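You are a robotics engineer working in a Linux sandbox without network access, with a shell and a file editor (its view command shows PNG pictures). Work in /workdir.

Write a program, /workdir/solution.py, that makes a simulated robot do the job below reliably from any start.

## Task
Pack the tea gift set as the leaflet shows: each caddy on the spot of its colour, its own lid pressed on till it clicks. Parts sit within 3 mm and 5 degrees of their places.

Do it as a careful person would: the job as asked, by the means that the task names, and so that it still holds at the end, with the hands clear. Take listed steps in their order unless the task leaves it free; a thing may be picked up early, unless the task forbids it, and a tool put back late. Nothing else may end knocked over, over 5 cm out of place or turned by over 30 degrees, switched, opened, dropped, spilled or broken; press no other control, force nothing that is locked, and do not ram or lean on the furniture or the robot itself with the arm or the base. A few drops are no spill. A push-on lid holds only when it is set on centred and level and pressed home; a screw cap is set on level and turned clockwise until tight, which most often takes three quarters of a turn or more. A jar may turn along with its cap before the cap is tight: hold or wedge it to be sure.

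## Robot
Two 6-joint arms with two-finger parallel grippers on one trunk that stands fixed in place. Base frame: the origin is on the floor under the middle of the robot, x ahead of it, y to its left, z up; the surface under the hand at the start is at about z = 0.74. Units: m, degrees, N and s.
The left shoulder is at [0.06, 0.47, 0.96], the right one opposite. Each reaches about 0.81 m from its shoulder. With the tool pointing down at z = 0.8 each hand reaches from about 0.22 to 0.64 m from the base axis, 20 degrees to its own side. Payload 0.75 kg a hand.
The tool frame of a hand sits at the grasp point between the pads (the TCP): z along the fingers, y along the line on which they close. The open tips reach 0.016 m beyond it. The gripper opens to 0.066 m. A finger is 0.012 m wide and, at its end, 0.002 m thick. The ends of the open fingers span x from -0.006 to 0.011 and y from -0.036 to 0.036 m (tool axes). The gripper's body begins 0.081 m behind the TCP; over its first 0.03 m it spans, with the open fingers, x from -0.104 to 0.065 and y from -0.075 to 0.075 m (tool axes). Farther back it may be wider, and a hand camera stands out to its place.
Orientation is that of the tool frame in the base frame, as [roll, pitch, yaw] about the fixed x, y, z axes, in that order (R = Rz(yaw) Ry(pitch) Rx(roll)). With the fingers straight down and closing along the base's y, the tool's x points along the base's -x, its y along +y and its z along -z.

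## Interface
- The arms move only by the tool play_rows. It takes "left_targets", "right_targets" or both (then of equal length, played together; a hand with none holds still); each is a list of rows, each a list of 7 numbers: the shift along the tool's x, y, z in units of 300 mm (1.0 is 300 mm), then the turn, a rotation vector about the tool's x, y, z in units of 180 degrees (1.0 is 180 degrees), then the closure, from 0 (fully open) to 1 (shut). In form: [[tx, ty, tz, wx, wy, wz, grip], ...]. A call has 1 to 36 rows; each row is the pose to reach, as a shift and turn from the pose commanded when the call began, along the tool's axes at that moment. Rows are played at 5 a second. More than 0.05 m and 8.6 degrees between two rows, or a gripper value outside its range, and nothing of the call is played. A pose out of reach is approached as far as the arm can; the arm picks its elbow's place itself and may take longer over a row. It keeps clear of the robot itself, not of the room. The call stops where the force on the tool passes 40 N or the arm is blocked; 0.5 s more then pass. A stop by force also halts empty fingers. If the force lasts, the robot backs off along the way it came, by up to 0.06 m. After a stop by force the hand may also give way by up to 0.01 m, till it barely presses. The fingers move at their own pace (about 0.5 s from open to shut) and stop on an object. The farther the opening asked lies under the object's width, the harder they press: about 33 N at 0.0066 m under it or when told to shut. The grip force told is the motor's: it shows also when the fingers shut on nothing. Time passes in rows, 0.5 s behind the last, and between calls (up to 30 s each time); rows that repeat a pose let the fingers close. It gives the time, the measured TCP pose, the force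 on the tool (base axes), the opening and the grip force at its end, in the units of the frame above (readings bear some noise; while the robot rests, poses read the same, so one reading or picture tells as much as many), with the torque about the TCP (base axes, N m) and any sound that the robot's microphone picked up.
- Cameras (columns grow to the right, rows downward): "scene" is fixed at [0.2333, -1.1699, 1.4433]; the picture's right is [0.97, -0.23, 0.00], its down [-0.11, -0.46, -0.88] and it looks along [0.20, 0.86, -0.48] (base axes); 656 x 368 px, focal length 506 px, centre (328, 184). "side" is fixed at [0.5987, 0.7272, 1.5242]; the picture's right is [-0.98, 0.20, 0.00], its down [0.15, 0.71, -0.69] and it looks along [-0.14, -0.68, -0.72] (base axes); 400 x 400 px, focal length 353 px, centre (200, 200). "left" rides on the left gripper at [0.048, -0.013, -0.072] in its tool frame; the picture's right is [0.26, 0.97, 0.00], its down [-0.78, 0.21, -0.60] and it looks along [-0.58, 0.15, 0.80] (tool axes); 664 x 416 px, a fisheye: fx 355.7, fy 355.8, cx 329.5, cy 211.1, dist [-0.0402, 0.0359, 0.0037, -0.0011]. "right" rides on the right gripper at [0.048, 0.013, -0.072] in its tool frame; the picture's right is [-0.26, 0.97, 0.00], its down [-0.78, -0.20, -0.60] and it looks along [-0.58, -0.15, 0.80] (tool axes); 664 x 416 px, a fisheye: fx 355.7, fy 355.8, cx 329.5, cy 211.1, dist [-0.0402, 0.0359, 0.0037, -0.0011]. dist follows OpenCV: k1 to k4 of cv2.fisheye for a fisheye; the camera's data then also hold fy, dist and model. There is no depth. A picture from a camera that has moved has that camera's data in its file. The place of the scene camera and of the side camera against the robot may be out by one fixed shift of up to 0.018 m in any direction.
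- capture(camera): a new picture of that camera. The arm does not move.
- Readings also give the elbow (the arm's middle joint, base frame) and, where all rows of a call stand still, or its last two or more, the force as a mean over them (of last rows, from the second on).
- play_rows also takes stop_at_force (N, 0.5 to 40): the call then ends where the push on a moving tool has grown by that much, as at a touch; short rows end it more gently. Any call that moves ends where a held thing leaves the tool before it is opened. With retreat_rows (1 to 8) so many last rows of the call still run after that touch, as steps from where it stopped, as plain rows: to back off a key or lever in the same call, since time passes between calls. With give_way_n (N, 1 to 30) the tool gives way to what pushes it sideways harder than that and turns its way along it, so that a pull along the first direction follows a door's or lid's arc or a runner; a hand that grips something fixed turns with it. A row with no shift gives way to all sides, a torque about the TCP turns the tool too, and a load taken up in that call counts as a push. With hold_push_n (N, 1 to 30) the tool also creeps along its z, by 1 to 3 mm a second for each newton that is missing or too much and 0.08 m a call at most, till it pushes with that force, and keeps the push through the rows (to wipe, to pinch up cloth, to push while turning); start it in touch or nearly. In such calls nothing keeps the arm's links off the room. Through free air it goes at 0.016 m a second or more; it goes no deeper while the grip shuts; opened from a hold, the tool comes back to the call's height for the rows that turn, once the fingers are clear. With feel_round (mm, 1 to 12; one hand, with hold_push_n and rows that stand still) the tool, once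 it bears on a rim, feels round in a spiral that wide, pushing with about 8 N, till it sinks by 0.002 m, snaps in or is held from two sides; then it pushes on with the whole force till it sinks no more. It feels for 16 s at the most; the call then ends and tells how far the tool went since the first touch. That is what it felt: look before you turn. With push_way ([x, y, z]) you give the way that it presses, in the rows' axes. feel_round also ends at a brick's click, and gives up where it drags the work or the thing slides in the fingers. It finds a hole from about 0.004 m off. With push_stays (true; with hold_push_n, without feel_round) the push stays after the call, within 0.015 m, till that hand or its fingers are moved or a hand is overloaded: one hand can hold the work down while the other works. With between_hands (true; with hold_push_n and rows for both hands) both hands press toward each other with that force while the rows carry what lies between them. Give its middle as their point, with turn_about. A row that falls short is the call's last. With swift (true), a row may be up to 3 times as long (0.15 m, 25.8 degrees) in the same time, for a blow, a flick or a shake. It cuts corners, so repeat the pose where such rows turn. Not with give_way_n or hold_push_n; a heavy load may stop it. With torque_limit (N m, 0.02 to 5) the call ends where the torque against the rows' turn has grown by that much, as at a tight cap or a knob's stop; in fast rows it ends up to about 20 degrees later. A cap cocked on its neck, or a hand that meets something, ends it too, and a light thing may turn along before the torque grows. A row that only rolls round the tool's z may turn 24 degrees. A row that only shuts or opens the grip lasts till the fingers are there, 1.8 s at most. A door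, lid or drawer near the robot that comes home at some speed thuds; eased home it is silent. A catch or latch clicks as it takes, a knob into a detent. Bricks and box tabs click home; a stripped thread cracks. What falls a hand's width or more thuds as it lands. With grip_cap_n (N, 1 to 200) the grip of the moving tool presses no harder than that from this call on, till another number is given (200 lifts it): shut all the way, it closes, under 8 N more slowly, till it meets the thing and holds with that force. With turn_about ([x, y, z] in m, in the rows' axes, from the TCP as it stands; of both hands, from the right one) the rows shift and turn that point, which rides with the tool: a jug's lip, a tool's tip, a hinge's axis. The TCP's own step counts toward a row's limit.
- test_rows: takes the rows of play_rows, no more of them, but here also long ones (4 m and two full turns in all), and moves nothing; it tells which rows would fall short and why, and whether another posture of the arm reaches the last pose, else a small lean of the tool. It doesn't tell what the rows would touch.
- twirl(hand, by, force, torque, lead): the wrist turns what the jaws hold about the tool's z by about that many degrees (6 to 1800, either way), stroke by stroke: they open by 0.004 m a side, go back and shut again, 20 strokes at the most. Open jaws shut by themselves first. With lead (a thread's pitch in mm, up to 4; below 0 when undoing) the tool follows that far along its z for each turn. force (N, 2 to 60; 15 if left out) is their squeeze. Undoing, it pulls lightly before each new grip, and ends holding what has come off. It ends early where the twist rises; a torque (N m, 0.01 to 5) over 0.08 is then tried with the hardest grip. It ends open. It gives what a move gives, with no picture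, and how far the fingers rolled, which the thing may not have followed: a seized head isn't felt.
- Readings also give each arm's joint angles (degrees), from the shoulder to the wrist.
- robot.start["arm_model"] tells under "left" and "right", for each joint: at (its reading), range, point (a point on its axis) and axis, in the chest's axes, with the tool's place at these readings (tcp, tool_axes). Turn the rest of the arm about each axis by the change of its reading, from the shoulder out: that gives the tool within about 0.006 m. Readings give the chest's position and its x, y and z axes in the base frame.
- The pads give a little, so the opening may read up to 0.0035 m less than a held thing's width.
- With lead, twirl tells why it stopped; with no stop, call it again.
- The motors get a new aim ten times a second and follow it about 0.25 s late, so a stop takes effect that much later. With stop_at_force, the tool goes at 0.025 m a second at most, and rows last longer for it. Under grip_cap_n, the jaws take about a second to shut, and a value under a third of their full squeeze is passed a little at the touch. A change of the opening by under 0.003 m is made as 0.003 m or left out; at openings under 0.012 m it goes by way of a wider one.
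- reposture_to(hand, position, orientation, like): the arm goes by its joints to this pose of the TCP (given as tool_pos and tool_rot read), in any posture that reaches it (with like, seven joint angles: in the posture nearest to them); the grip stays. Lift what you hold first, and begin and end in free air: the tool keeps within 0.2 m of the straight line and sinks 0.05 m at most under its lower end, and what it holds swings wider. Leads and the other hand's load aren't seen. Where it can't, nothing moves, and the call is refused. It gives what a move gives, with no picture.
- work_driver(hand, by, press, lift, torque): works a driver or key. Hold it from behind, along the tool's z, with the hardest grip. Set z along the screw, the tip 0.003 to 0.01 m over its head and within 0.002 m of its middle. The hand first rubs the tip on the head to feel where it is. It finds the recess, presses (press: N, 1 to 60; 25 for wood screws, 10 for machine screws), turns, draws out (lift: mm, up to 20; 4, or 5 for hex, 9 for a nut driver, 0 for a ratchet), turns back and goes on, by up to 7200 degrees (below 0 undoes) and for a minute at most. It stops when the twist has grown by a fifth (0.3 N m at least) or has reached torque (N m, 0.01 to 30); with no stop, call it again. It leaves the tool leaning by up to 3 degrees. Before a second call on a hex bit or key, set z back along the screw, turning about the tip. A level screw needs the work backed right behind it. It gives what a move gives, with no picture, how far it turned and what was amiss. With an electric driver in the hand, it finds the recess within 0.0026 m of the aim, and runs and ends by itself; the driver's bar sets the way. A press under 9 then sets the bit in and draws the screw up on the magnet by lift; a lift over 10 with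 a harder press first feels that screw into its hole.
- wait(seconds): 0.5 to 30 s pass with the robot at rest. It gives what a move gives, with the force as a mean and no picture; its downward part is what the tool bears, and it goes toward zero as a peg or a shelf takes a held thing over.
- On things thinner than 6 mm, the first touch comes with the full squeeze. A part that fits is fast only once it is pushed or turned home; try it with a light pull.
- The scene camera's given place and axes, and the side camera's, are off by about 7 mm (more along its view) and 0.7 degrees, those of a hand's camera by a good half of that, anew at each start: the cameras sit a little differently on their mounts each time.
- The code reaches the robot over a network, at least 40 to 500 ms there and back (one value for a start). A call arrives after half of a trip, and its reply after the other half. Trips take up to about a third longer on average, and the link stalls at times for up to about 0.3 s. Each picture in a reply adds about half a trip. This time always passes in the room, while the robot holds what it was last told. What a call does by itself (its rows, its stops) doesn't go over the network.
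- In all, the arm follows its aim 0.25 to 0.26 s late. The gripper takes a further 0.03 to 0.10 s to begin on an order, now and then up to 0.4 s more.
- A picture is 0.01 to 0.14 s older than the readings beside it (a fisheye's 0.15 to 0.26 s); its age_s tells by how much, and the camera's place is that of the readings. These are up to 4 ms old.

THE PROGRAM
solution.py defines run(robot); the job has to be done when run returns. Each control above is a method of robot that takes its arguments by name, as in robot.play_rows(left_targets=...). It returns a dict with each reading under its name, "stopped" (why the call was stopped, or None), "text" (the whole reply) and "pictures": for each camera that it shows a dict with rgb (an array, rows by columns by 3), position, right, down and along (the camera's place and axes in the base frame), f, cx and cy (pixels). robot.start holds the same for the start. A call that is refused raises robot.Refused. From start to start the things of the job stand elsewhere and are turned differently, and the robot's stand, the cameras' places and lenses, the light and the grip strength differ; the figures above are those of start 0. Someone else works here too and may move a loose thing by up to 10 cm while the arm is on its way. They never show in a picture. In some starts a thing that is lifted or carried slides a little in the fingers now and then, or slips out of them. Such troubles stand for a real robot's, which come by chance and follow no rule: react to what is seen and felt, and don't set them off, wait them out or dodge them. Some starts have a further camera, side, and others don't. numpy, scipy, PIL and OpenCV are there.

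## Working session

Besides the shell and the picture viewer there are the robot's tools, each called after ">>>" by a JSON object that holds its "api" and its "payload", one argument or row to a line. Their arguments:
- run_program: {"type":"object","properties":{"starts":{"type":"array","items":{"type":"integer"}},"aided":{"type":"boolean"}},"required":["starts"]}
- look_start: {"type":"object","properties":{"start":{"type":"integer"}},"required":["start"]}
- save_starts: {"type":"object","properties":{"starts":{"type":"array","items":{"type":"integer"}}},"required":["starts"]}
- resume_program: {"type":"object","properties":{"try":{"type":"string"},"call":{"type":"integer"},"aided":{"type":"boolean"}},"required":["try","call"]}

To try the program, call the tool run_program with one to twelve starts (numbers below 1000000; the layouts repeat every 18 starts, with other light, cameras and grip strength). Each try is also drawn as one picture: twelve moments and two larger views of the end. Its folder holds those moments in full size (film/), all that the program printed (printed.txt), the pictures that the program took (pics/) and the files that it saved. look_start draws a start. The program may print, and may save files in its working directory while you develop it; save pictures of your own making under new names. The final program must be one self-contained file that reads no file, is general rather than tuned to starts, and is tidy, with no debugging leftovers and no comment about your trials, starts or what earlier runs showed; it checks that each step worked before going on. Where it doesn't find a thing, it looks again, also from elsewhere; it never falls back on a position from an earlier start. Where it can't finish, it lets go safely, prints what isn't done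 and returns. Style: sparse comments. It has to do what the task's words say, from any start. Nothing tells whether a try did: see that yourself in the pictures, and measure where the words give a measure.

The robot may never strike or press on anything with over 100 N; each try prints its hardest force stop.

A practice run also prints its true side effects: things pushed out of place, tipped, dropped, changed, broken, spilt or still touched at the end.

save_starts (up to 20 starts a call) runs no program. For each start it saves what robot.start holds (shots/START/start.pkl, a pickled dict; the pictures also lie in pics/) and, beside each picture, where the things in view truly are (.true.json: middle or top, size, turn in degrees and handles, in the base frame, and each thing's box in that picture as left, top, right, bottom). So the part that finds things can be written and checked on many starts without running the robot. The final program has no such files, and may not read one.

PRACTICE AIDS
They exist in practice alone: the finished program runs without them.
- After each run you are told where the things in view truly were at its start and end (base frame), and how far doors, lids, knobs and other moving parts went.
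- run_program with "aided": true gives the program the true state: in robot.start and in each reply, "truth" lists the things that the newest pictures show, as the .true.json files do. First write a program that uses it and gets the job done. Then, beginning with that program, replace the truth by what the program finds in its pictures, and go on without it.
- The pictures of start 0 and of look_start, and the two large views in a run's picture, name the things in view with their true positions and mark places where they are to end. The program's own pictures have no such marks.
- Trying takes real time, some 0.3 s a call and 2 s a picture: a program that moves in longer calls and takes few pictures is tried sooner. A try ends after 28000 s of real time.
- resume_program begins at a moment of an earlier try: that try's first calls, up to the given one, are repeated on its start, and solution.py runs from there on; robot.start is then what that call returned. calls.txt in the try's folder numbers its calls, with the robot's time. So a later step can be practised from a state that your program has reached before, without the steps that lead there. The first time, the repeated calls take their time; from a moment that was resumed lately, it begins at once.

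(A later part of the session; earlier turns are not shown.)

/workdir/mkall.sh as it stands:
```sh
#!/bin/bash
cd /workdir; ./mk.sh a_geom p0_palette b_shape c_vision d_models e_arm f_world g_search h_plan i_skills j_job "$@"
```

```bash
cd /workdir && cat src/h_plan.py
```

```text
# ---------------------------------------------------------------- grips and ways

PAD = np.array([4.3, 0, 12]) * MM
TIP = np.array([(-1.2, 0, 16.75), (8.8, 0, 16.75)]) * MM
PALM_SKIN = palm_shape().skin(0.018)
FINGER_SKINS = {sign: shape.skin(0.006) for sign, shape in FINGERS.items()}


class Grip:
    """The hand's pose in a thing's frame, the thing's width there, and how much the grip is disliked."""

    def __init__(self, R, point, width, cost, by_tips=True):
        self.T, self.width, self.cost = pose(np.multiply(point, MM) - R @ PAD, R), width * MM, cost
        if by_tips:
            self.T[2, 3] += point[2] * MM - apply(self.T, TIP)[:, 2].min()


def grips_for(kind, lying=False):
    def dislike(lean):
        return (lean / 50) ** 2 + 0.3 * (lean < 0)

    leans = (0, 10, 20, 28, 35, 41, 47, 53, -15, -30, -45)
    if kind is COVER:
        return [Grip(rot_x(across) @ tool(0, along), (0, 0, 98.5), 12, dislike(along) + (across / 35) ** 2, False)
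                for along in (0, 15, 28, 40, 50, -20, -35) for across in (0, 15, -15, 28, -28, 38, -38)]
    if not kind.round:
        offsets = (33, -33, -50, -84, -100, -110, 100) if kind is LONG else (26, -26, -38, -48)
        return [Grip(tool(0, lean), (x, 0, z), 3, dislike(lean) + abs(x) / 100 + (z - 19) / 4)
                for lean in leans for x in offsets for z in (19, 23)[:1 + (lean > 40)]]
    width = 2000 * kind.shape.high[0] - (kind is CUP)
    grips = [Grip(tool(0, lean), (0, 0, 3 if kind.family == "lid" else 34), width, dislike(lean)) for lean in leans]
    if lying:
        grips += [Grip(tool(0, lean), (0, 0, 25), width, 1, False) for lean in (70, 90, 110, 130, -70, -90, -110, -130)]
    return grips


def hand_skin(opening):
    """Points on the hand, and the room that each should keep."""
    points = np.vstack([PALM_SKIN, *(skin + [0, sign * opening / 2, 0] for sign, skin in FINGER_SKINS.items())])
    return points, 1 * MM + 0.045 * (TIP[0, 2] - points[:, 2])


class Obstacles:
    def __init__(self, bodies):
        self.bodies = [(inv(body.world), body.shape) for body in bodies]

    def slack(self, T, points, margins):
        """The least room beyond their margins that points carried at T keep, up to 2 cm."""
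        points, least = apply(T, points), 0.02
        low, high = points.min(0), points.max(0)
        for back, shape in self.bodies:
            centre, extent = apply(back, (low + high) / 2), np.abs(back[:3, :3]) @ (high - low) / 2 + 0.03
            if np.all(centre + extent > shape.low) and np.all(centre - extent < shape.high):
                local = apply(back, points)
                near = np.all((local > shape.low - 0.03) & (local < shape.high + 0.03), 1)
                if near.any():
                    least = min(least, (shape.distance(local[near]) - margins[near]).min())
        return least


def awkwardness(q):
    """Grows near the wrist's singularity, the ends of the joints' ranges and the end of the reach."""
    over = np.maximum([(26 - q[4] / DEG) / 14, (abs(q[5]) / DEG - 125) / 40, (abs(q[3]) / DEG - 100) / 40,
                       (42 - q[2] / DEG) / 14, (q[2] / DEG - 135) / 20], 0)
    return np.square(over).sum() + 0.25 * (q[3] / (90 * DEG)) ** 2 + 0.05 * abs(q[5])


def backed(T, distance):
    return T @ pose([0, 0, -distance])


def reachable(arm, T):
    """T, drawn toward the shoulder as far as the reach asks."""
    wrist = backed(T, LINKS[5, 2])[:3, 3] - arm.base[:3, 3]
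    return shifted(T, -unit(wrist * [1, 1, 0]) * 1.1 * max(0.0, norm(wrist) - SPAN + 0.005))


def opening_for(width):
    return min(OPEN, width + 0.016)


def stance(arm, kind, T, hold, width, rise, obstacles, yaws=None):
    """The cost and pose of the best way to have the hand at hold on the kind at T, with room to come and go."""
    options = []
    for yaw in yaws or range(0, 360, 15 if kind.round else 180):
        hand = T @ pose(R=rot_z(yaw)) @ hold
        if hand[2, 2] < -0.3 and norm(backed(hand, LINKS[5, 2])[:3, 3] - arm.base[:3, 3]) < SPAN:
            joints = [arm.joints(hand, 0.003), arm.joints(shifted(hand, rise * UP), 0.001),
                      arm.joints(reachable(arm, backed(hand, 0.06)))]
            if all(q is not None for q in joints):
                options.append((sum(map(awkwardness, joints)) / 3, hand))
    best, skin = (np.inf, None), hand_skin(opening_for(width))
    for cost, hand in sorted(options, key=lambda option: option[0]):
        if cost >= best[0]:
            break
        room = obstacles.slack(hand, *skin)
        for later in (backed(hand, 0.02), backed(hand, 0.045), shifted(hand, 0.025 * UP)):
            room = room if room < 0 else min(room, obstacles.slack(later, *skin))
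        ground = 1.5 * MM if kind.family == "lid" else 4 * MM
        cost += np.square(max(0.0, 1 - room / ground))
        if room >= 0 and cost < best[0]:
            best = cost, hand
    return best


def smooth(u):
    u = np.clip(u, 0, 1)
    return u * u * (3 - 2 * u)


def paced(path, step):
    """The joint path cut into rows that start and end gently."""
    path = np.array(path)
    places = np.array([chain(q)[2][:3, 3] for q in path])
    effort = np.maximum(np.linalg.norm(np.diff(places, axis=0), axis=1) / step,
                        (np.abs(np.diff(path, axis=0)) / [1, 1, 1, 1.3, 1.3, 1.5]).max(1) / (150 * step * DEG))
    total = np.concatenate([[0], np.cumsum(effort + 1e-6)])
    marks = eased(math.ceil(total[-1]) + 1) * total[-1]
    return list(np.column_stack([np.interp(marks, total, column) for column in path.T]))


def arcs(arm, end):
    """Joint paths to end, the flattest first; a held thing only turns about the vertical where it can."""
    first, last = arm.true(arm.q), arm.true(end)
    change = last[:3, :3] @ first[:3, :3].T
    tipping = swing(change.T @ UP, UP)
    twist = heading((change @ tipping.T)[:, 0])
    u = np.linspace(0, 1, 41)[1:]
    for lift in (0, 4, 9, 15, 23, 33, 45):
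        progress = smooth((u - 0.15) / 0.7) if lift else u
        path = arm.q + np.outer(progress, end - arm.q)
        path[:, 1] -= lift * DEG * smooth(u / 0.3) * smooth((1 - u) / 0.3)
        if not arm.held:
            yield list(path)
            continue
        for turn in (twist, twist - math.copysign(360, twist)):
            level = []
            for q, share in zip(path, progress):
                R = rot_z(share * turn) @ rot(share * rotvec(tipping)) @ first[:3, :3]
                level.append(arm.joints(backed(pose(backed(arm.true(q), LINKS[5, 2])[:3, 3], R), -LINKS[5, 2]), -0.004))
            if all(q is not None for q in level) and np.abs(np.diff(level, axis=0)).max() < 35 * DEG:
                yield level


def way_to(arm, T, obstacles):
    """Joint rows that take the hand and its load to T through free air, or None."""
    end = arm.joints(T)
    if end is None:
        return None
    points, margins = hand_skin(arm.width)
    if arm.held:
        load = apply(arm.held.T, arm.held.shape.skin(0.015))
        points, margins = np.vstack([points, load]), np.concatenate([margins, np.full(len(load), 2 * MM)])
    ends = [(H[:3, 3], obstacles.slack(H, points, margins) - 3 * MM, apply(H, points)[:, 2].min() - 3 * MM)
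            for H in (arm.true(arm.q), T)]
    for path in arcs(arm, end):
        for q in path[::2] + path[1::2]:
            H = arm.true(q)
            need = min(0.014, *(room + 0.15 * norm(H[:2, 3] - at[:2]) for at, room, _ in ends))
            floor = min(MAT_Z + 0.075, *(low + max(0.0, norm(H[:2, 3] - at[:2]) - 0.025) for at, _, low in ends))
            if apply(H, points)[:, 2].min() < floor or obstacles.slack(H, points, margins) < need:
                break
        else:
            return paced([arm.q, *path], 0.025 if arm.held else 0.035)
    return None


def viewpoint(arm, target, distance, turn=0, lean=0, roll=0, floor=0.14):
    """A pose from which the hand's camera sees the target, with the hand at least floor above the mat."""
    for extra in range(0, 60, 5):
        R = tool(heading(target - arm.shoulder) + turn, lean + extra, roll)
        T = pose(target - distance * R @ rot_y(-24) @ UP - R @ arm.mount[:3, 3], R)
        T[2, 3] += max(0.0, MAT_Z + floor - apply(T, hand_skin(OPEN)[0])[:, 2].min())
        if arm.joints(T, 0.004) is not None:
            return T
    return None


class Hop:
    """One pick and place: which arm takes a thing how, and where it goes."""

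    def __init__(self, cost, arm, grip, hand, target, final):
        self.cost, self.arm, self.grip, self.hand, self.target, self.final = cost, arm, grip, hand, target, final


def rise_for(kind, packed):
    """How far a thing goes straight up from, or down to, its place."""
    if kind is COVER:
        return 0.072 if packed else 0.03
    return 0.042 if packed and kind.family != "lid" else 0.03


def free_places(world, thing):
    """Level places on the mat with room around them for a round thing."""
    places = apply(world.mat.T, np.pad(lattice((-0.15, -0.42), (0.151, 0.421), 0.025), ((0, 0), (0, 1))))
    room = np.full(len(places), 0.06)
    for other in world.standing(thing):
        if other.kind not in (TABLE, MAT):
            for height in (0.006, 0.03):
                room = np.minimum(room, other.shape.distance(apply(inv(other.world), places + height * UP)))
    return places[room > 0.036], room[room > 0.036]


def route(world, thing, goal, whim):
    """The first hop of the best way to the goal: straight there, or to a place where a better grip can be had."""
    kind, lying = thing.kind, tilt_of(thing.T) > 45
    obstacles, grips = Obstacles(world.standing(thing)), grips_for(kind, lying)
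    keys = [(arm, grip) for arm in world.arms for grip in grips]
    dislike = {key: key[1].cost + whim() for key in keys}

    def rated(T, among, packed=False):
        rating = {key: stance(key[0], kind, T, key[1].T, key[1].width, rise_for(kind, packed), obstacles) for key in among}
        return dict(sorted(((key, value) for key, value in rating.items() if value[1] is not None),
                           key=lambda item: item[1][0] + dislike[item[0]]))

    there = rated(goal, keys, True)
    here = rated(thing.T, keys if kind.round else there, inside_tray(world, thing))
    best = min((Hop(here[key][0] + there[key][0] + dislike[key], *key, here[key][1], goal, True)
                for key in here if key in there and not lying), key=lambda hop: hop.cost, default=None)
    if not kind.round or not here or not there or (best and best.cost < 2.5):
        return best
    places, room = free_places(world, thing)
    strain = sum(np.maximum(np.linalg.norm(places - key[0].shoulder, axis=1) - 0.58, 0) ** 2
                 for key in (next(iter(here)), next(iter(there))))
    righting = [key for key in here if abs(tilt_of(key[1].T) - 180) < 60]
    tried = []
    for place in places[np.argsort(20 * strain - 10 * room + 0.3 * np.linalg.norm(places - thing.centre, axis=1))]:
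        if len(tried) == 14 or (best and len(tried) >= 5):
            break
        if any(norm(place - other) < 0.04 for other in tried):
            continue
        tried.append(place)
        if righting:
            targets, firsts, seconds = [pose(place)], righting[:6], list(there)[:3]
        else:
            targets = lying_poses(kind, world.mat, place[None, :2])[::3]
            firsts, seconds = list(here)[:3], [key for key in keys if 115 < tilt_of(key[1].T) < 140]
        for target in targets:
            put, taken_up = rated(target, firsts), rated(target, seconds)
            if put and taken_up:
                onward = min(value[0] + dislike[key] + there.get(key, [0])[0] for key, value in taken_up.items())
                for key, (cost, _) in put.items():
                    cost += here[key][0] + 0.5 * dislike[key] + onward + 1.5
                    if best is None or cost < best.cost:
                        best = Hop(cost, *key, here[key][1], target, False)
    return best


def inside_tray(world, thing):
    return bool(np.all(np.abs(apply(inv(world.tray.T), thing.centre)[:2]) < [0.066, 0.132]))
```

```bash
cd /workdir && cat src/i_skills.py src/j_job.py exp/log.py exp/only.py mk.sh
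```

```text
# ---------------------------------------------------------------- looking round

class Trouble(Exception):
    """A step that didn't work out and may be tried again."""


WANTED = {COVER: 1, LONG: 1, SHORT: 3, **dict.fromkeys([*CADDIES.values(), *LIDS.values()], 1), CUP: 4}
AREAS = {"left": ((0.36, 0.04), (0.66, 0.24), (0.37, 0.26), (0.66, 0.48), (0.38, 0.48)),
         "right": ((0.37, -0.10), (0.62, -0.26), (0.38, -0.36), (0.58, -0.52))}


class Scout(World):
    """Moves the hands through free air and finds the things with their cameras."""

    def __init__(self, robot):
        super().__init__(robot)
        self.unseen = [Thing(UNSEEN, pose())]
        self.parked = set()

    def travel(self, arm, T):
        for other in self.arms:
            if other is not arm:
                self.park(other)
        self.parked.discard(arm)
        self.go(arm, T)

    def go(self, arm, T):
        if not arm.synced:
            arm.sync()
        path = way_to(arm, T, Obstacles(self.standing() + self.unseen))
        if path is None:
            raise Trouble(f"the {arm.side} hand has no free way")
        if not arm.follow(path, hold=3):
            raise Trouble(f"the {arm.side} arm was stopped on its way")

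    def park(self, arm):
        if arm not in self.parked:
            self.go(arm, pose(arm.shoulder + [0.25, 0, 0.05], tool(0, 0)))
            self.parked.add(arm)

    def visit(self, arm, place, *how):
        """Brings the camera to bear on a place of the mat, if the arm can."""
        T = viewpoint(arm, np.array([*place[:2], MAT_Z]), *how)
        if T is not None:
            self.travel(arm, T)
        return T is not None

    def find_tray(self, arm):
        for place in ((0.55, -0.03), (0.55, -0.2), (0.55, 0.15), (0.42, -0.03)):
            if not self.visit(arm, place, 0.36, 10 * arm.sign):
                continue
            view = self.view(arm)
            view.weigh()
            found = sightings(self, TRAY, [view], 1, (0.35, -0.4), (0.8, 0.35))
            if not found:
                continue
            if self.tray is None:
                self.tray = self.add(TRAY, found[0], spread(50, 50, 0.01, 0.001, 0.001, 5))
                self.mat = self.add(MAT, found[0] @ pose([-0.055, 0, 0]), spread(30, 30, 0.01, 0.001, 0.001, 5))
                self.surroundings += [Thing(kind, pose(), self.mat) for kind in (TABLE, LEAFLET)]
            self.anchor(view, self.tray, found[0][:3, 3])
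            self.learn(view)
            if self.tray.matched > 0.6 * self.tray.expected:
                return view
        raise Trouble("the tray is not to be seen")

    def calibrate(self, arm):
        """Learns the arm's errors from views of the tray in very different postures."""
        self.fit_camera(self.view(arm, self.robot.start["pictures"][arm.side]))
        views = [self.find_tray(arm)]
        for aside, distance, turn, lean, roll in ((0, 0.27, -35, -5, 0), (0, 0.24, 35, 10, 0),
                                                  (0.03, 0.2, 0, 30, 20), (0.05, 0.17, -10, 0, -20)):
            if self.visit(arm, self.tray.centre + [0, arm.sign * aside, 0], distance, arm.sign * turn, lean, roll):
                views.append(self.look(arm))
        return views

    def sweep(self, arm, turn=0):
        return [self.look(arm) for place in AREAS[arm.side] if self.visit(arm, place, 0.33, turn, -15)]

    def spot_colours(self, views):
        """The colours of the tray's spots, from its left end on."""
        spots = apply(self.tray.T, [[ROW * MM, (1.5 - k) * PITCH * MM, FLOOR * MM] for k in range(4)])
        off = np.zeros((4, 4))
        for view in views:
            pixels = view.project(spots)
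            seen = view.inside(pixels) & (view.cast(view.rays(pixels), [self.tray])[1] == MATERIAL["spot"])
            misfits = misfit(tones(view.sample(pixels))[:, None], [MATERIAL[colour] for colour in COLOURS])
            off += seen[:, None] * np.minimum(misfits, 30)
        return [COLOURS[k] for k in min(itertools.permutations(range(4)), key=lambda order: off[range(4), order].sum())]

    def missing(self):
        counts = {kind: count - sum(thing.kind is kind and not thing.lost for thing in self.things)
                  for kind, count in WANTED.items()}
        return {kind: count for kind, count in counts.items() if count > 0}

    def discover(self, views, *within):
        """Searches the views for all that is missing."""
        for view in views:
            view.frame.parent.T = view.arm.true(view.q)
            view.weigh()
            view.mask([thing for thing in self.things if not thing.lost and thing.kind is not MAT and view.shows(thing)])
        for kind, count in self.missing().items():
            for T in sightings(self, kind, views, count, *within):
                lost = [thing for thing in self.things if thing.kind is kind and thing.lost]
                thing = min(lost, key=lambda other: norm(other.T[:3, 3] - T[:3, 3]), default=None)
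                if thing is None:
                    thing = self.add(kind, T, rest_spread(self, kind, T, 2))
                    if kind in HOLDERS:
                        thing.holder = self.add(HOLDERS[kind], T, rest_spread(self, kind, T, 2))
                thing.T, thing.lost, thing.packed = T, False, False
                self.reset(thing, rest_spread(self, kind, T, 2))
                for view in views:
                    view.mask([thing])

    def survey(self):
        views = [view for arm in self.arms for view in self.calibrate(arm) + self.sweep(arm)]
        self.discover(views)
        self.colours = self.spot_colours(views)
        self.search()
        self.unseen = []

    def search(self):
        """Looks for whatever is missing: first round where it last was, then everywhere from other sides."""
        for thing in self.things:
            if thing.lost:
                last = thing.centre
                arm = min(self.arms, key=lambda arm: norm(arm.shoulder - last))
                views = [self.look(arm) for turn, lean in ((-35, -15), (35, -15), (0, 15))
                         if self.visit(arm, last, 0.26, turn, lean)]
                self.discover(views, np.maximum(last[:2] - 0.15, ROOM[0]), np.minimum(last[:2] + 0.15, ROOM[1]))
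        for turn in (35, -35):
            if self.missing():
                self.discover([view for arm in self.arms for view in self.sweep(arm, turn)])


# ---------------------------------------------------------------- picking and placing

def aligned(kind, target, T):
    """The pose that looks the same as target and is nearest to T."""
    if kind.round:
        return pose(target[:3, 3], swing(T[:3, 2], target[:3, 2]) @ T[:3, :3])
    return target if target[:3, 0] @ T[:3, 0] > 0 else target @ pose(R=rot_z(180))


def pinched(kind, T):
    """A pose in the hand's frame after the closing fingers have centred the thing."""
    if kind in HOLDERS:
        grip, turn = PAD, swing(T[:3, 1], [0, np.sign(T[1, 1]), 0])
        return pose(grip + turn @ (T[:3, 3] - grip) * [1, 0, 1], turn @ T[:3, :3])
    origin, axis = (T[:3, 3], T[:3, 2]) if kind.round else (apply(T, [0, 0, 0.1003]), T[:3, 0])
    grip, turn = origin + axis * (axis @ (PAD - origin)), swing(axis, axis * [1, 0, 1])
    return pose(grip * [1, 0, 1] + turn @ (T[:3, 3] - grip), turn @ T[:3, :3])


def slide_spread(thing):
    """How a held thing may have slid and swung about the pads."""
    carry = np.eye(6)
    carry[:3, 3:] = np.cross(np.eye(3), thing.T[:3, 3] - PAD).T
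    stiff = 0.6 if thing.kind in HOLDERS else 1.5
    return carry @ spread(2, 0.3, 2, stiff, 4, stiff) @ carry.T


class Handler(Scout):
    """Picks things up and sets them down, watching them all the while."""

    def watch(self, arm, thing):
        """Looks at a loose thing; whatever has gone from its place is marked as lost."""
        self.loosen(thing, rest_spread(self, thing.kind, thing.T, 2) / 2)
        view = self.look(arm)
        for other in self.things:
            near = other.kind in WANTED and not other.packed and norm(other.centre - view.eye) < 0.3
            if near and other.expected > 40 and other.matched < 0.2 * other.expected:
                other.lost = True
        thing.lost = thing.matched < 0.35 * thing.expected or thing.matched < 10
        if any(other.lost for other in self.things if other.expected or other is thing):
            raise Trouble("something isn't where it was")

    def pick(self, thing, hop):
        arm, width, hold = hop.arm, hop.grip.width, inv(thing.T) @ hop.hand
        top = apply(thing.T, thing.shape.skin(0.05))[:, 2].max()
        depth = (top - apply(hop.hand, TIP)[:, 2].min() + 5 * MM) / -hop.hand[2, 2]
        far = backed(hop.hand, min(depth + 0.03, 0.075))
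        far[2, 3] += max(0.0, MAT_Z + 0.07 - apply(far, TIP)[:, 2].min())
        arm.grip = closure(opening_for(width))
        self.travel(arm, reachable(arm, far))
        self.watch(arm, thing)
        self.confirm(arm, thing, hold, width)
        self.must(arm.move(reachable(arm, backed(thing.T @ hold, min(depth, 0.05)))), "the approach was stopped")
        self.watch(arm, thing)
        self.confirm(arm, thing, hold, width)
        self.must(arm.settle(thing.T @ hold, 1.2 * MM), "the approach was stopped")
        self.must(norm(gap(thing.T @ hold, arm.hand.T)[:3]) < 4 * MM, "the fingers met something")
        arm.jaws(width - 0.008)
        self.must(abs(arm.width - width) < 7 * MM, f"the fingers missed the {thing.kind.name}")
        rise = rise_for(thing.kind, inside_tray(self, thing))
        thing.T, thing.parent, thing.packed = pinched(thing.kind, inv(arm.hand.T) @ thing.T), arm.hand, False
        arm.held = thing
        self.reset(thing, slide_spread(thing) / 4)
        self.must(arm.move(reachable(arm, shifted(arm.hand.T, rise * UP)), 0.012), "the lift was stopped")
        self.check_hold(arm)

    def confirm(self, arm, thing, hold, width):
        """Makes sure that a planned grip still has room."""
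        hand = thing.T @ hold
        room = Obstacles(self.standing(thing)).slack(hand, *hand_skin(opening_for(width)))
        self.must(arm.joints(hand) is not None and room > -1 * MM, f"the {thing.kind.name} needs another grip")

    @staticmethod
    def must(condition, otherwise):
        if not condition:
            raise Trouble(otherwise)

    def check_hold(self, arm):
        """Sees how the thing now sits in the fingers."""
        thing = arm.held
        self.loosen(thing, slide_spread(thing))
        view = self.look(arm)
        if thing.matched < 0.45 * thing.expected:
            view.weigh()
            slides = np.array([pose(PAD + [x, 0, z], rot_y(turn)) @ pose(-PAD) @ thing.T
                               for x, z in lattice((-0.02, -0.02), (0.021, 0.021), 0.004) for turn in range(-40, 41, 4)])
            thing.T = slides[agreement([view], thing.shape, arm.hand.T @ slides).argmax()]
            self.reset(thing, slide_spread(thing))
            self.learn(view)
        self.must(thing.matched >= max(10, 0.35 * thing.expected), f"the {thing.kind.name} isn't seen in the hand")

    def over(self, arm, target, height):
        """The hand's pose that has its load at a height over the target."""
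        thing = arm.held
        return shifted(aligned(thing.kind, target.world, thing.world), height * UP) @ inv(thing.T)

    def carry(self, arm, target, rise):
        """Brings the held thing over the target, in a stance from which it can be set down."""
        thing = arm.held
        for _ in range(3):
            obstacles = Obstacles(self.standing())
            hand = stance(arm, thing.kind, target.world, inv(thing.T), arm.width, rise, obstacles)[1]
            self.must(hand is not None, f"the {thing.kind.name} can't be set down in this grip")
            self.travel(arm, shifted(hand, rise * UP))
            self.check_hold(arm)
            hand = self.over(arm, target, 0)
            if arm.joints(hand) is not None and obstacles.slack(hand, *hand_skin(opening_for(arm.width))) > -1 * MM:
                return
        raise Trouble(f"the {thing.kind.name} keeps sliding")

    def place(self, arm, target, final):
        thing = arm.held
        entry, force = SEATING[thing.kind.family] if final else (0.005, 1)
        self.carry(arm, target, rise_for(thing.kind, final))
        self.must(arm.settle(self.over(arm, target, entry), 0.8 * MM if final else 2 * MM), "the descent was stopped")
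        if final:
            self.check_hold(arm)
            if norm(gap(self.over(arm, target, entry), arm.hand.T)[:2]) > 0.9 * MM:
                self.must(arm.settle(self.over(arm, target, entry)), "the descent was stopped")
        hand = self.over(arm, target, 0)
        self.must(arm.press(hand, force, thing.T[:3, 3]), "the descent was stopped")
        if force > 3:
            arm.rest()
        self.release(arm, target)

    def release(self, arm, target):
        thing, T = arm.held, arm.held.world
        arm.jaws(opening_for(arm.width + 2 * MM))
        thing.parent, arm.held = None, None
        thing.T = aligned(thing.kind, target.world, T)
        thing.T[:2, 3] = T[:2, 3]
        self.reset(thing, spread(1.5, 1.5, 1.5, 2, 2, 1) if tilt_of(T) < 45 else spread(5, 5, 2, 8, 8, 8))
        self.withdraw(arm)
        self.look(arm)

    def withdraw(self, arm):
        self.must(arm.move(reachable(arm, backed(arm.hand.T, 0.05)), 0.012), "the hand can't draw back")


# The height over its place at which each family is lined up, and the force that it is set down with.
SEATING = {"long divider": (0.035, 4), "short divider": (0.035, 4), "caddy": (0.005, 1), "lid": (0.013, 15),
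           "cup": (0.005, 1), "cover": (0.066, 4)}


# ---------------------------------------------------------------- the job

class Packer(Handler):
    def __init__(self, robot):
        super().__init__(robot)
        self.random = np.random.default_rng(1)

    def in_tray(self, x, y, yaw=0):
        return Frame(pose([x * MM, y * PITCH * MM, FLOOR * MM], rot_z(yaw)), self.tray)

    def of_kind(self, kind):
        return [thing for thing in self.things if thing.kind is kind]

    def steps(self):
        """The leaflet's steps in order: kinds and their places."""
        yield LONG, self.in_tray(0, 0, 90)
        for y in (-1, 0, 1):
            yield SHORT, self.in_tray(0, y)
        for k, colour in enumerate(self.colours):
            yield CADDIES[colour], self.in_tray(ROW, 1.5 - k)
        for colour in self.colours:
            yield LIDS[colour], Frame(pose([0, 0, 0.0475]), self.of_kind(CADDIES[colour])[0])
        for y in (-1.5, -0.5, 0.5, 1.5):
            yield CUP, self.in_tray(-ROW, y)
        yield COVER, self.in_tray(0, 0, 90)

    def pack(self, kind, goal):
        thing = min((thing for thing in self.of_kind(kind) if not thing.packed), key=lambda thing: norm(thing.T[:3, 3] - goal.world[:3, 3]))
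        for attempt in range(5):
            try:
                self.search()
                hop = route(self, thing, goal.world, lambda: 0)
                self.must(hop, f"no way to pack the {kind.name}")
                self.pick(thing, hop)
                self.place(hop.arm, goal if hop.final else Frame(hop.target), hop.final)
                if hop.final:
                    thing.packed = True
                    return
            except Trouble as trouble:
                print(trouble)
                if any(arm.held for arm in self.arms):
                    raise


def run(robot):
    packer = Packer(robot)
    packer.survey()
    for kind, goal in packer.steps():
        packer.pack(kind, goal)


# ---- dev only
import pickle, os, re, time, traceback
np.set_printoptions(precision=1, suppress=True, linewidth=200)
START = int((re.findall(r'start(\d+)', os.getcwd()) or [0])[-1])
class Rec:
    def __init__(s, r): s.r, s.start, s.log, s.truth, s.t = r, r.start, [], {}, 0
    def __getattr__(s, n):
        def call(**k):
            try: rep = getattr(s.r, n)(**k)
            except s.r.Refused as e:
                say('REFUSED', n, e); raise
            s.log.append((n, k, {**rep, 'pictures': {c: {a: b for a, b in p.items() if a != 'rgb'} for c, p in (rep.get('pictures') or {}).items()}}))
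            s.t = rep.get('time', s.t)
            if rep.get('truth'): s.truth = rep['truth']
            if rep.get('stopped'): say('STOP', n, rep['stopped'])
            extra = [l for l in rep['text'].split('\n') if not re.match(r'(time|left_|right_|chest|picture|truth|$)', l)]
            if extra and n != 'capture': say('TEXT', ' | '.join(extra)[:160])
            return rep
        return call if n != 'Refused' else s.r.Refused
OUT = open('dev.txt', 'w') if 'NOFILE' not in globals() else None
def say(*a):
    line = f'[{len(REC.log)} {REC.t:.0f}s] ' + ' '.join(map(str, a))
    if OUT: OUT.write(line + '\n'); OUT.flush()
    else: print(line)
def mmdeg(g): return np.r_[g[:3] / MM, g[3:] / DEG].round(1)
def wrap(cls, name, after=None, before=None):
    f = getattr(cls, name)
    def g(self, *a, **k):
        b = before(self, *a, **k) if before else None
        try: r = f(self, *a, **k)
        except Trouble as e:
            if not hasattr(e, 'said'): e.said = 1; say('TROUBLE', name, e)
            raise
        if after: after(self, b, r, *a, **k)
        return r
    setattr(cls, name, g)
def truth_gap(w, th):
    C = [t for t in REC.truth or [] if all(x in t['name'] for x in th.kind.name.split()) and ('lid' in t['name']) == (th.kind.family == 'lid')]
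    if not C: return ''
    o = w.tray.T[:3, 3] + 0; true = np.array([.54 + .05 * round((o[0] - .54) / .05), -.02 + .05 * round((o[1] + .02) / .05), MAT_Z])
    c = apply(inv(w.tray.T), th.centre) + true; t = min(C, key=lambda t: norm(t['centre'] - c))
    return f"est-true {((c - t['centre']) / MM).round(1)} tilt {tilt_of(th.world):.1f}/{t['tilt']}"
def held_state(w, b, r, arm):
    th = arm.held; say(' hold', f'{th.matched}/{th.expected}', 'moved', mmdeg(gap(th.T, b)), f'w {arm.width * 1e3:.1f}', truth_gap(w, th))
def released(w, b, r, arm, target):
    say(' released', f'{b.matched}/{b.expected}', 'off', mmdeg(gap(b.T, aligned(b.kind, target.world, b.T))), truth_gap(w, b))
wrap(Handler, 'pick', before=lambda w, th, hop: say('PICK', th.kind.name, hop.arm.side, f'lean {180 - tilt_of(hop.grip.T):.0f} x {hop.grip.T[0, 3] * 1e3:.0f} cost {hop.cost:.1f}', 'final' if hop.final else f'relay {(hop.target[:3, 3] * 1e3).round()}', 'at', (th.centre * 1e3).round(), 'q', (hop.arm.joints(hop.hand) / DEG).round()))
wrap(Handler, 'watch', before=lambda w, arm, th: th.T, after=lambda w, b, r, arm, th: say(' watch', f'{th.matched}/{th.expected}', 'moved', mmdeg(gap(th.T, b)), truth_gap(w, th)))
wrap(Handler, 'check_hold', before=lambda w, arm: arm.held.T, after=held_state)
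wrap(Handler, 'release', before=lambda w, arm, t: arm.held, after=released)
wrap(Handler, 'place'); wrap(Scout, 'go')
wrap(Scout, 'discover', before=lambda w, *a: (set(t for t in w.things if not t.lost), time.process_time()), after=lambda w, b, r, *a: say('FOUND', [(t.kind.name, *(t.centre[:2] * 1e3).round().astype(int).tolist(), round(tilt_of(t.T))) for t in w.things if t not in b[0] and not t.lost and t.kind in WANTED], 'missing', [k.name for k in w.missing()], f'{time.process_time() - b[1]:.0f}s'))
wrap(Arm, 'settle', before=lambda a, *x: len(REC.log), after=lambda a, b, r, T, *x: say('  settle', len(REC.log) - b, mmdeg(gap(a.hand.T, T))))
wrap(Arm, 'press', after=lambda a, b, r, T, F, p: say('  press', F, mmdeg(gap(a.hand.T, T)), 'F', a.reply.get(a.side + '_mean force'), 'q', (a.q / DEG).round()))
wrap(Arm, 'rest', before=lambda a: a.hand.T, after=lambda a, b, r: say('  rest', mmdeg(gap(a.hand.T, b))))
wrap(Arm, 'jaws', before=lambda a, o: a.hand.T, after=lambda a, b, r, o: say('  jaws', f'{o * 1e3:.0f} -> {a.width * 1e3:.1f}', a.reply[a.side + '_finger_force'], mmdeg(gap(a.hand.T, b))))
_run = run
def run(robot):
    global REC
    REC = Rec(robot)
    try: _run(REC)
    except Exception:
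        say('CRASH', traceback.format_exc()[-1500:]); print('CRASH')
    finally:
        if OUT: pickle.dump((robot.start, REC.log), open('calls.pkl', 'wb'))
_steps = Packer.steps
def steps(self):
    S = list(_steps(self)); k = (START // 18) % 10
    return {0: S, 1: S, 2: S[:4], 3: [S[4], S[7], S[8], S[11]], 4: S[12:], 5: S[:4] + S[16:], 6: S[4:12]}.get(k, S)
Packer.steps = steps
#!/bin/bash
# usage: mk.sh parts... (names in src/ or paths) -> solution.py
cd /workdir; : > solution.py
for p in "$@"; do if [ -f src/$p.py ]; then cat src/$p.py >> solution.py; else cat $p >> solution.py; fi; done
python -c "import ast;ast.parse(open('/workdir/solution.py').read())" && wc -l solution.py
```

```bash
cd /workdir && ./mkall.sh exp/log.py exp/only.py
```

```text
1755 solution.py
```

>>> {"api": "run_program", "payload": {
  "starts": [36,54,72],
  "aided": true
}}

```text
start 36: the program ran to its end; ended at 169 s after 70 calls; force stops 0; side effects: tea long is still touched; picture: runs/011_start36/film.png
truly, at the start (base frame, m): long divider middle [0.485, -0.22, 0.765], turned 0.0 degrees; short divider middle [0.33, -0.02, 0.765], turned -90.0 degrees; short divider middle [0.37, -0.02, 0.765], turned -90.0 degrees; short divider middle [0.41, -0.02, 0.765], turned -90.0 degrees; green tea caddy middle [0.518, 0.427, 0.778], turned -141.0 degrees; tea cup middle [0.639, 0.237, 0.773], turned 40.0 degrees; blue tea caddy middle [0.525, 0.28, 0.778], turned -90.0 degrees; tea cup middle [0.525, 0.195, 0.773], turned -90.0 degrees; orange tea caddy middle [0.619, 0.444, 0.775], turned 30.0 degrees; tea cup middle [0.431, 0.208, 0.773], turned 61.0 degrees; black tea caddy middle [0.423, 0.378, 0.778], turned -74.0 degrees; tea cup middle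 [0.31, 0.414, 0.773], turned 24.0 degrees; case cover middle [0.487, -0.41, 0.803], turned -1.0 degrees; green caddy lid middle [0.597, 0.329, 0.756], turned 73.0 degrees; blue caddy lid middle [0.325, 0.342, 0.756], turned -86.0 degrees; orange caddy lid middle [0.355, 0.186, 0.756], turned -81.0 degrees
truly, at the end (base frame, m): long divider middle [0.487, -0.221, 0.796], turned -1.0 degrees; short divider middle [0.33, -0.02, 0.765], turned -90.0 degrees; short divider middle [0.37, -0.02, 0.765], turned -90.0 degrees; short divider middle [0.41, -0.02, 0.765], turned -90.0 degrees; green tea caddy middle [0.518, 0.427, 0.778], turned -141.0 degrees; tea cup middle [0.639, 0.237, 0.773], turned 40.0 degrees; blue tea caddy middle [0.525, 0.28, 0.778], turned -90.0 degrees; tea cup middle [0.525, 0.195, 0.773], turned -90.0 degrees; orange tea caddy middle [0.619, 0.444, 0.775], turned 30.0 degrees; tea cup middle [0.431, 0.208, 0.773], turned 61.0 degrees; black tea caddy middle [0.423, 0.378, 0.778], turned -74.0 degrees; tea cup middle [0.31, 0.414, 0.773], turned 24.0 degrees; case cover middle [0.487, -0.41, 0.803], turned -1.0 degrees; green caddy lid middle [0.597, 0.329, 0.756], turned 73.0 degrees; blue caddy lid middle [0.325, 0.342, 0.756], turned -86.0 degrees; orange caddy lid middle [0.355, 0.186, 0.756], turned -81.0 degrees
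something isn't where it was
something isn't where it was
the long divider isn't seen in the hand
CRASH

start 54: the program ran to its end; ended at 284 s after 126 calls; force stops 0; side effects: none; picture: runs/011_start54/film.png
truly, at the start (base frame, m): long divider middle [0.485, -0.22, 0.765], turned 0.0 degrees; short divider middle [0.33, -0.02, 0.765], turned -90.0 degrees; short divider middle [0.37, -0.02, 0.765], turned -90.0 degrees; short divider middle [0.41, -0.02, 0.765], turned -90.0 degrees; green tea caddy middle [0.518, 0.427, 0.778], turned -141.0 degrees; tea cup middle [0.639, 0.237, 0.773], turned 40.0 degrees; blue tea caddy middle [0.525, 0.28, 0.778], turned -90.0 degrees; tea cup middle [0.525, 0.195, 0.773], turned -90.0 degrees; orange tea caddy middle [0.619, 0.444, 0.775], turned 30.0 degrees; tea cup middle [0.431, 0.208, 0.773], turned 61.0 degrees; black tea caddy middle [0.423, 0.378, 0.778], turned -74.0 degrees; tea cup middle [0.31, 0.414, 0.773], turned 24.0 degrees; case cover middle [0.487, -0.41, 0.803], turned -1.0 degrees; green caddy lid middle [0.597, 0.329, 0.756], turned 73.0 degrees; blue caddy lid middle [0.325, 0.342, 0.756], turned -86.0 degrees; orange caddy lid middle [0.355, 0.186, 0.756], turned -81.0 degrees
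truly, at the end (base frame, m): long divider middle [0.485, -0.22, 0.765], turned 0.0 degrees; short divider middle [0.33, -0.02, 0.765], turned -90.0 degrees; short divider middle [0.37, -0.02, 0.765], turned -90.0 degrees; short divider middle [0.41, -0.02, 0.765], turned -90.0 degrees; green tea caddy middle [0.572, 0.08, 0.786], turned 175.0 degrees; tea cup middle [0.639, 0.237, 0.773], turned 40.0 degrees; blue tea caddy middle [0.525, 0.28, 0.778], turned -90.0 degrees; tea cup middle [0.525, 0.195, 0.773], turned -90.0 degrees; orange tea caddy middle [0.619, 0.444, 0.775], turned 30.0 degrees; tea cup middle [0.431, 0.208, 0.773], turned 61.0 degrees; black tea caddy middle [0.572, -0.118, 0.786], turned 152.0 degrees; tea cup middle [0.31, 0.414, 0.773], turned 24.0 degrees; case cover middle [0.487, -0.41, 0.803], turned -1.0 degrees; green caddy lid middle [0.572, 0.08, 0.812], turned 30.0 degrees; blue caddy lid middle [0.325, 0.342, 0.756], turned -85.0 degrees; orange caddy lid middle [0.355, 0.186, 0.756], turned -81.0 degrees
something isn't where it was
something isn't where it was
CRASH

start 72: the program ran to its end; ended at 228 s after 102 calls; force stops 0; side effects: tea cup0 is still touched; picture: runs/011_start72/film.png
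truly, at the start (base frame, m): long divider middle [0.485, -0.22, 0.765], turned 0.0 degrees; short divider middle [0.33, -0.02, 0.765], turned -90.0 degrees; short divider middle [0.37, -0.02, 0.765], turned -90.0 degrees; short divider middle [0.41, -0.02, 0.765], turned -90.0 degrees; green tea caddy middle [0.518, 0.427, 0.778], turned -141.0 degrees; tea cup middle [0.639, 0.237, 0.773], turned 40.0 degrees; blue tea caddy middle [0.525, 0.28, 0.778], turned -90.0 degrees; tea cup middle [0.525, 0.195, 0.773], turned -90.0 degrees; orange tea caddy middle [0.619, 0.444, 0.775], turned 30.0 degrees; tea cup middle [0.431, 0.208, 0.773], turned 61.0 degrees; black tea caddy middle [0.423, 0.378, 0.778], turned -74.0 degrees; tea cup middle [0.31, 0.414, 0.773], turned 24.0 degrees; case cover middle [0.487, -0.41, 0.803], turned -1.0 degrees; green caddy lid middle [0.597, 0.329, 0.756], turned 73.0 degrees; blue caddy lid middle [0.325, 0.342, 0.756], turned -86.0 degrees; orange caddy lid middle [0.355, 0.186, 0.756], turned -81.0 degrees
truly, at the end (base frame, m): long divider middle [0.485, -0.22, 0.765], turned 0.0 degrees; short divider middle [0.33, -0.02, 0.765], turned -90.0 degrees; short divider middle [0.37, -0.02, 0.765], turned -90.0 degrees; short divider middle [0.41, -0.02, 0.765], turned -90.0 degrees; green tea caddy middle [0.518, 0.427, 0.778], turned -141.0 degrees; tea cup middle [0.51, 0.01, 0.79], turned 25.0 degrees; blue tea caddy middle [0.525, 0.28, 0.778], turned -90.0 degrees; tea cup middle [0.506, -0.117, 0.781], turned 166.0 degrees; orange tea caddy middle [0.619, 0.444, 0.775], turned 30.0 degrees; tea cup middle [0.506, -0.052, 0.781], turned 16.0 degrees; black tea caddy middle [0.423, 0.378, 0.778], turned -74.0 degrees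; tea cup middle [0.31, 0.414, 0.773], turned 24.0 degrees; case cover middle [0.487, -0.41, 0.803], turned -1.0 degrees; green caddy lid middle [0.597, 0.329, 0.756], turned 73.0 degrees; blue caddy lid middle [0.325, 0.342, 0.756], turned -86.0 degrees; orange caddy lid middle [0.355, 0.186, 0.756], turned -81.0 degrees
CRASH
```

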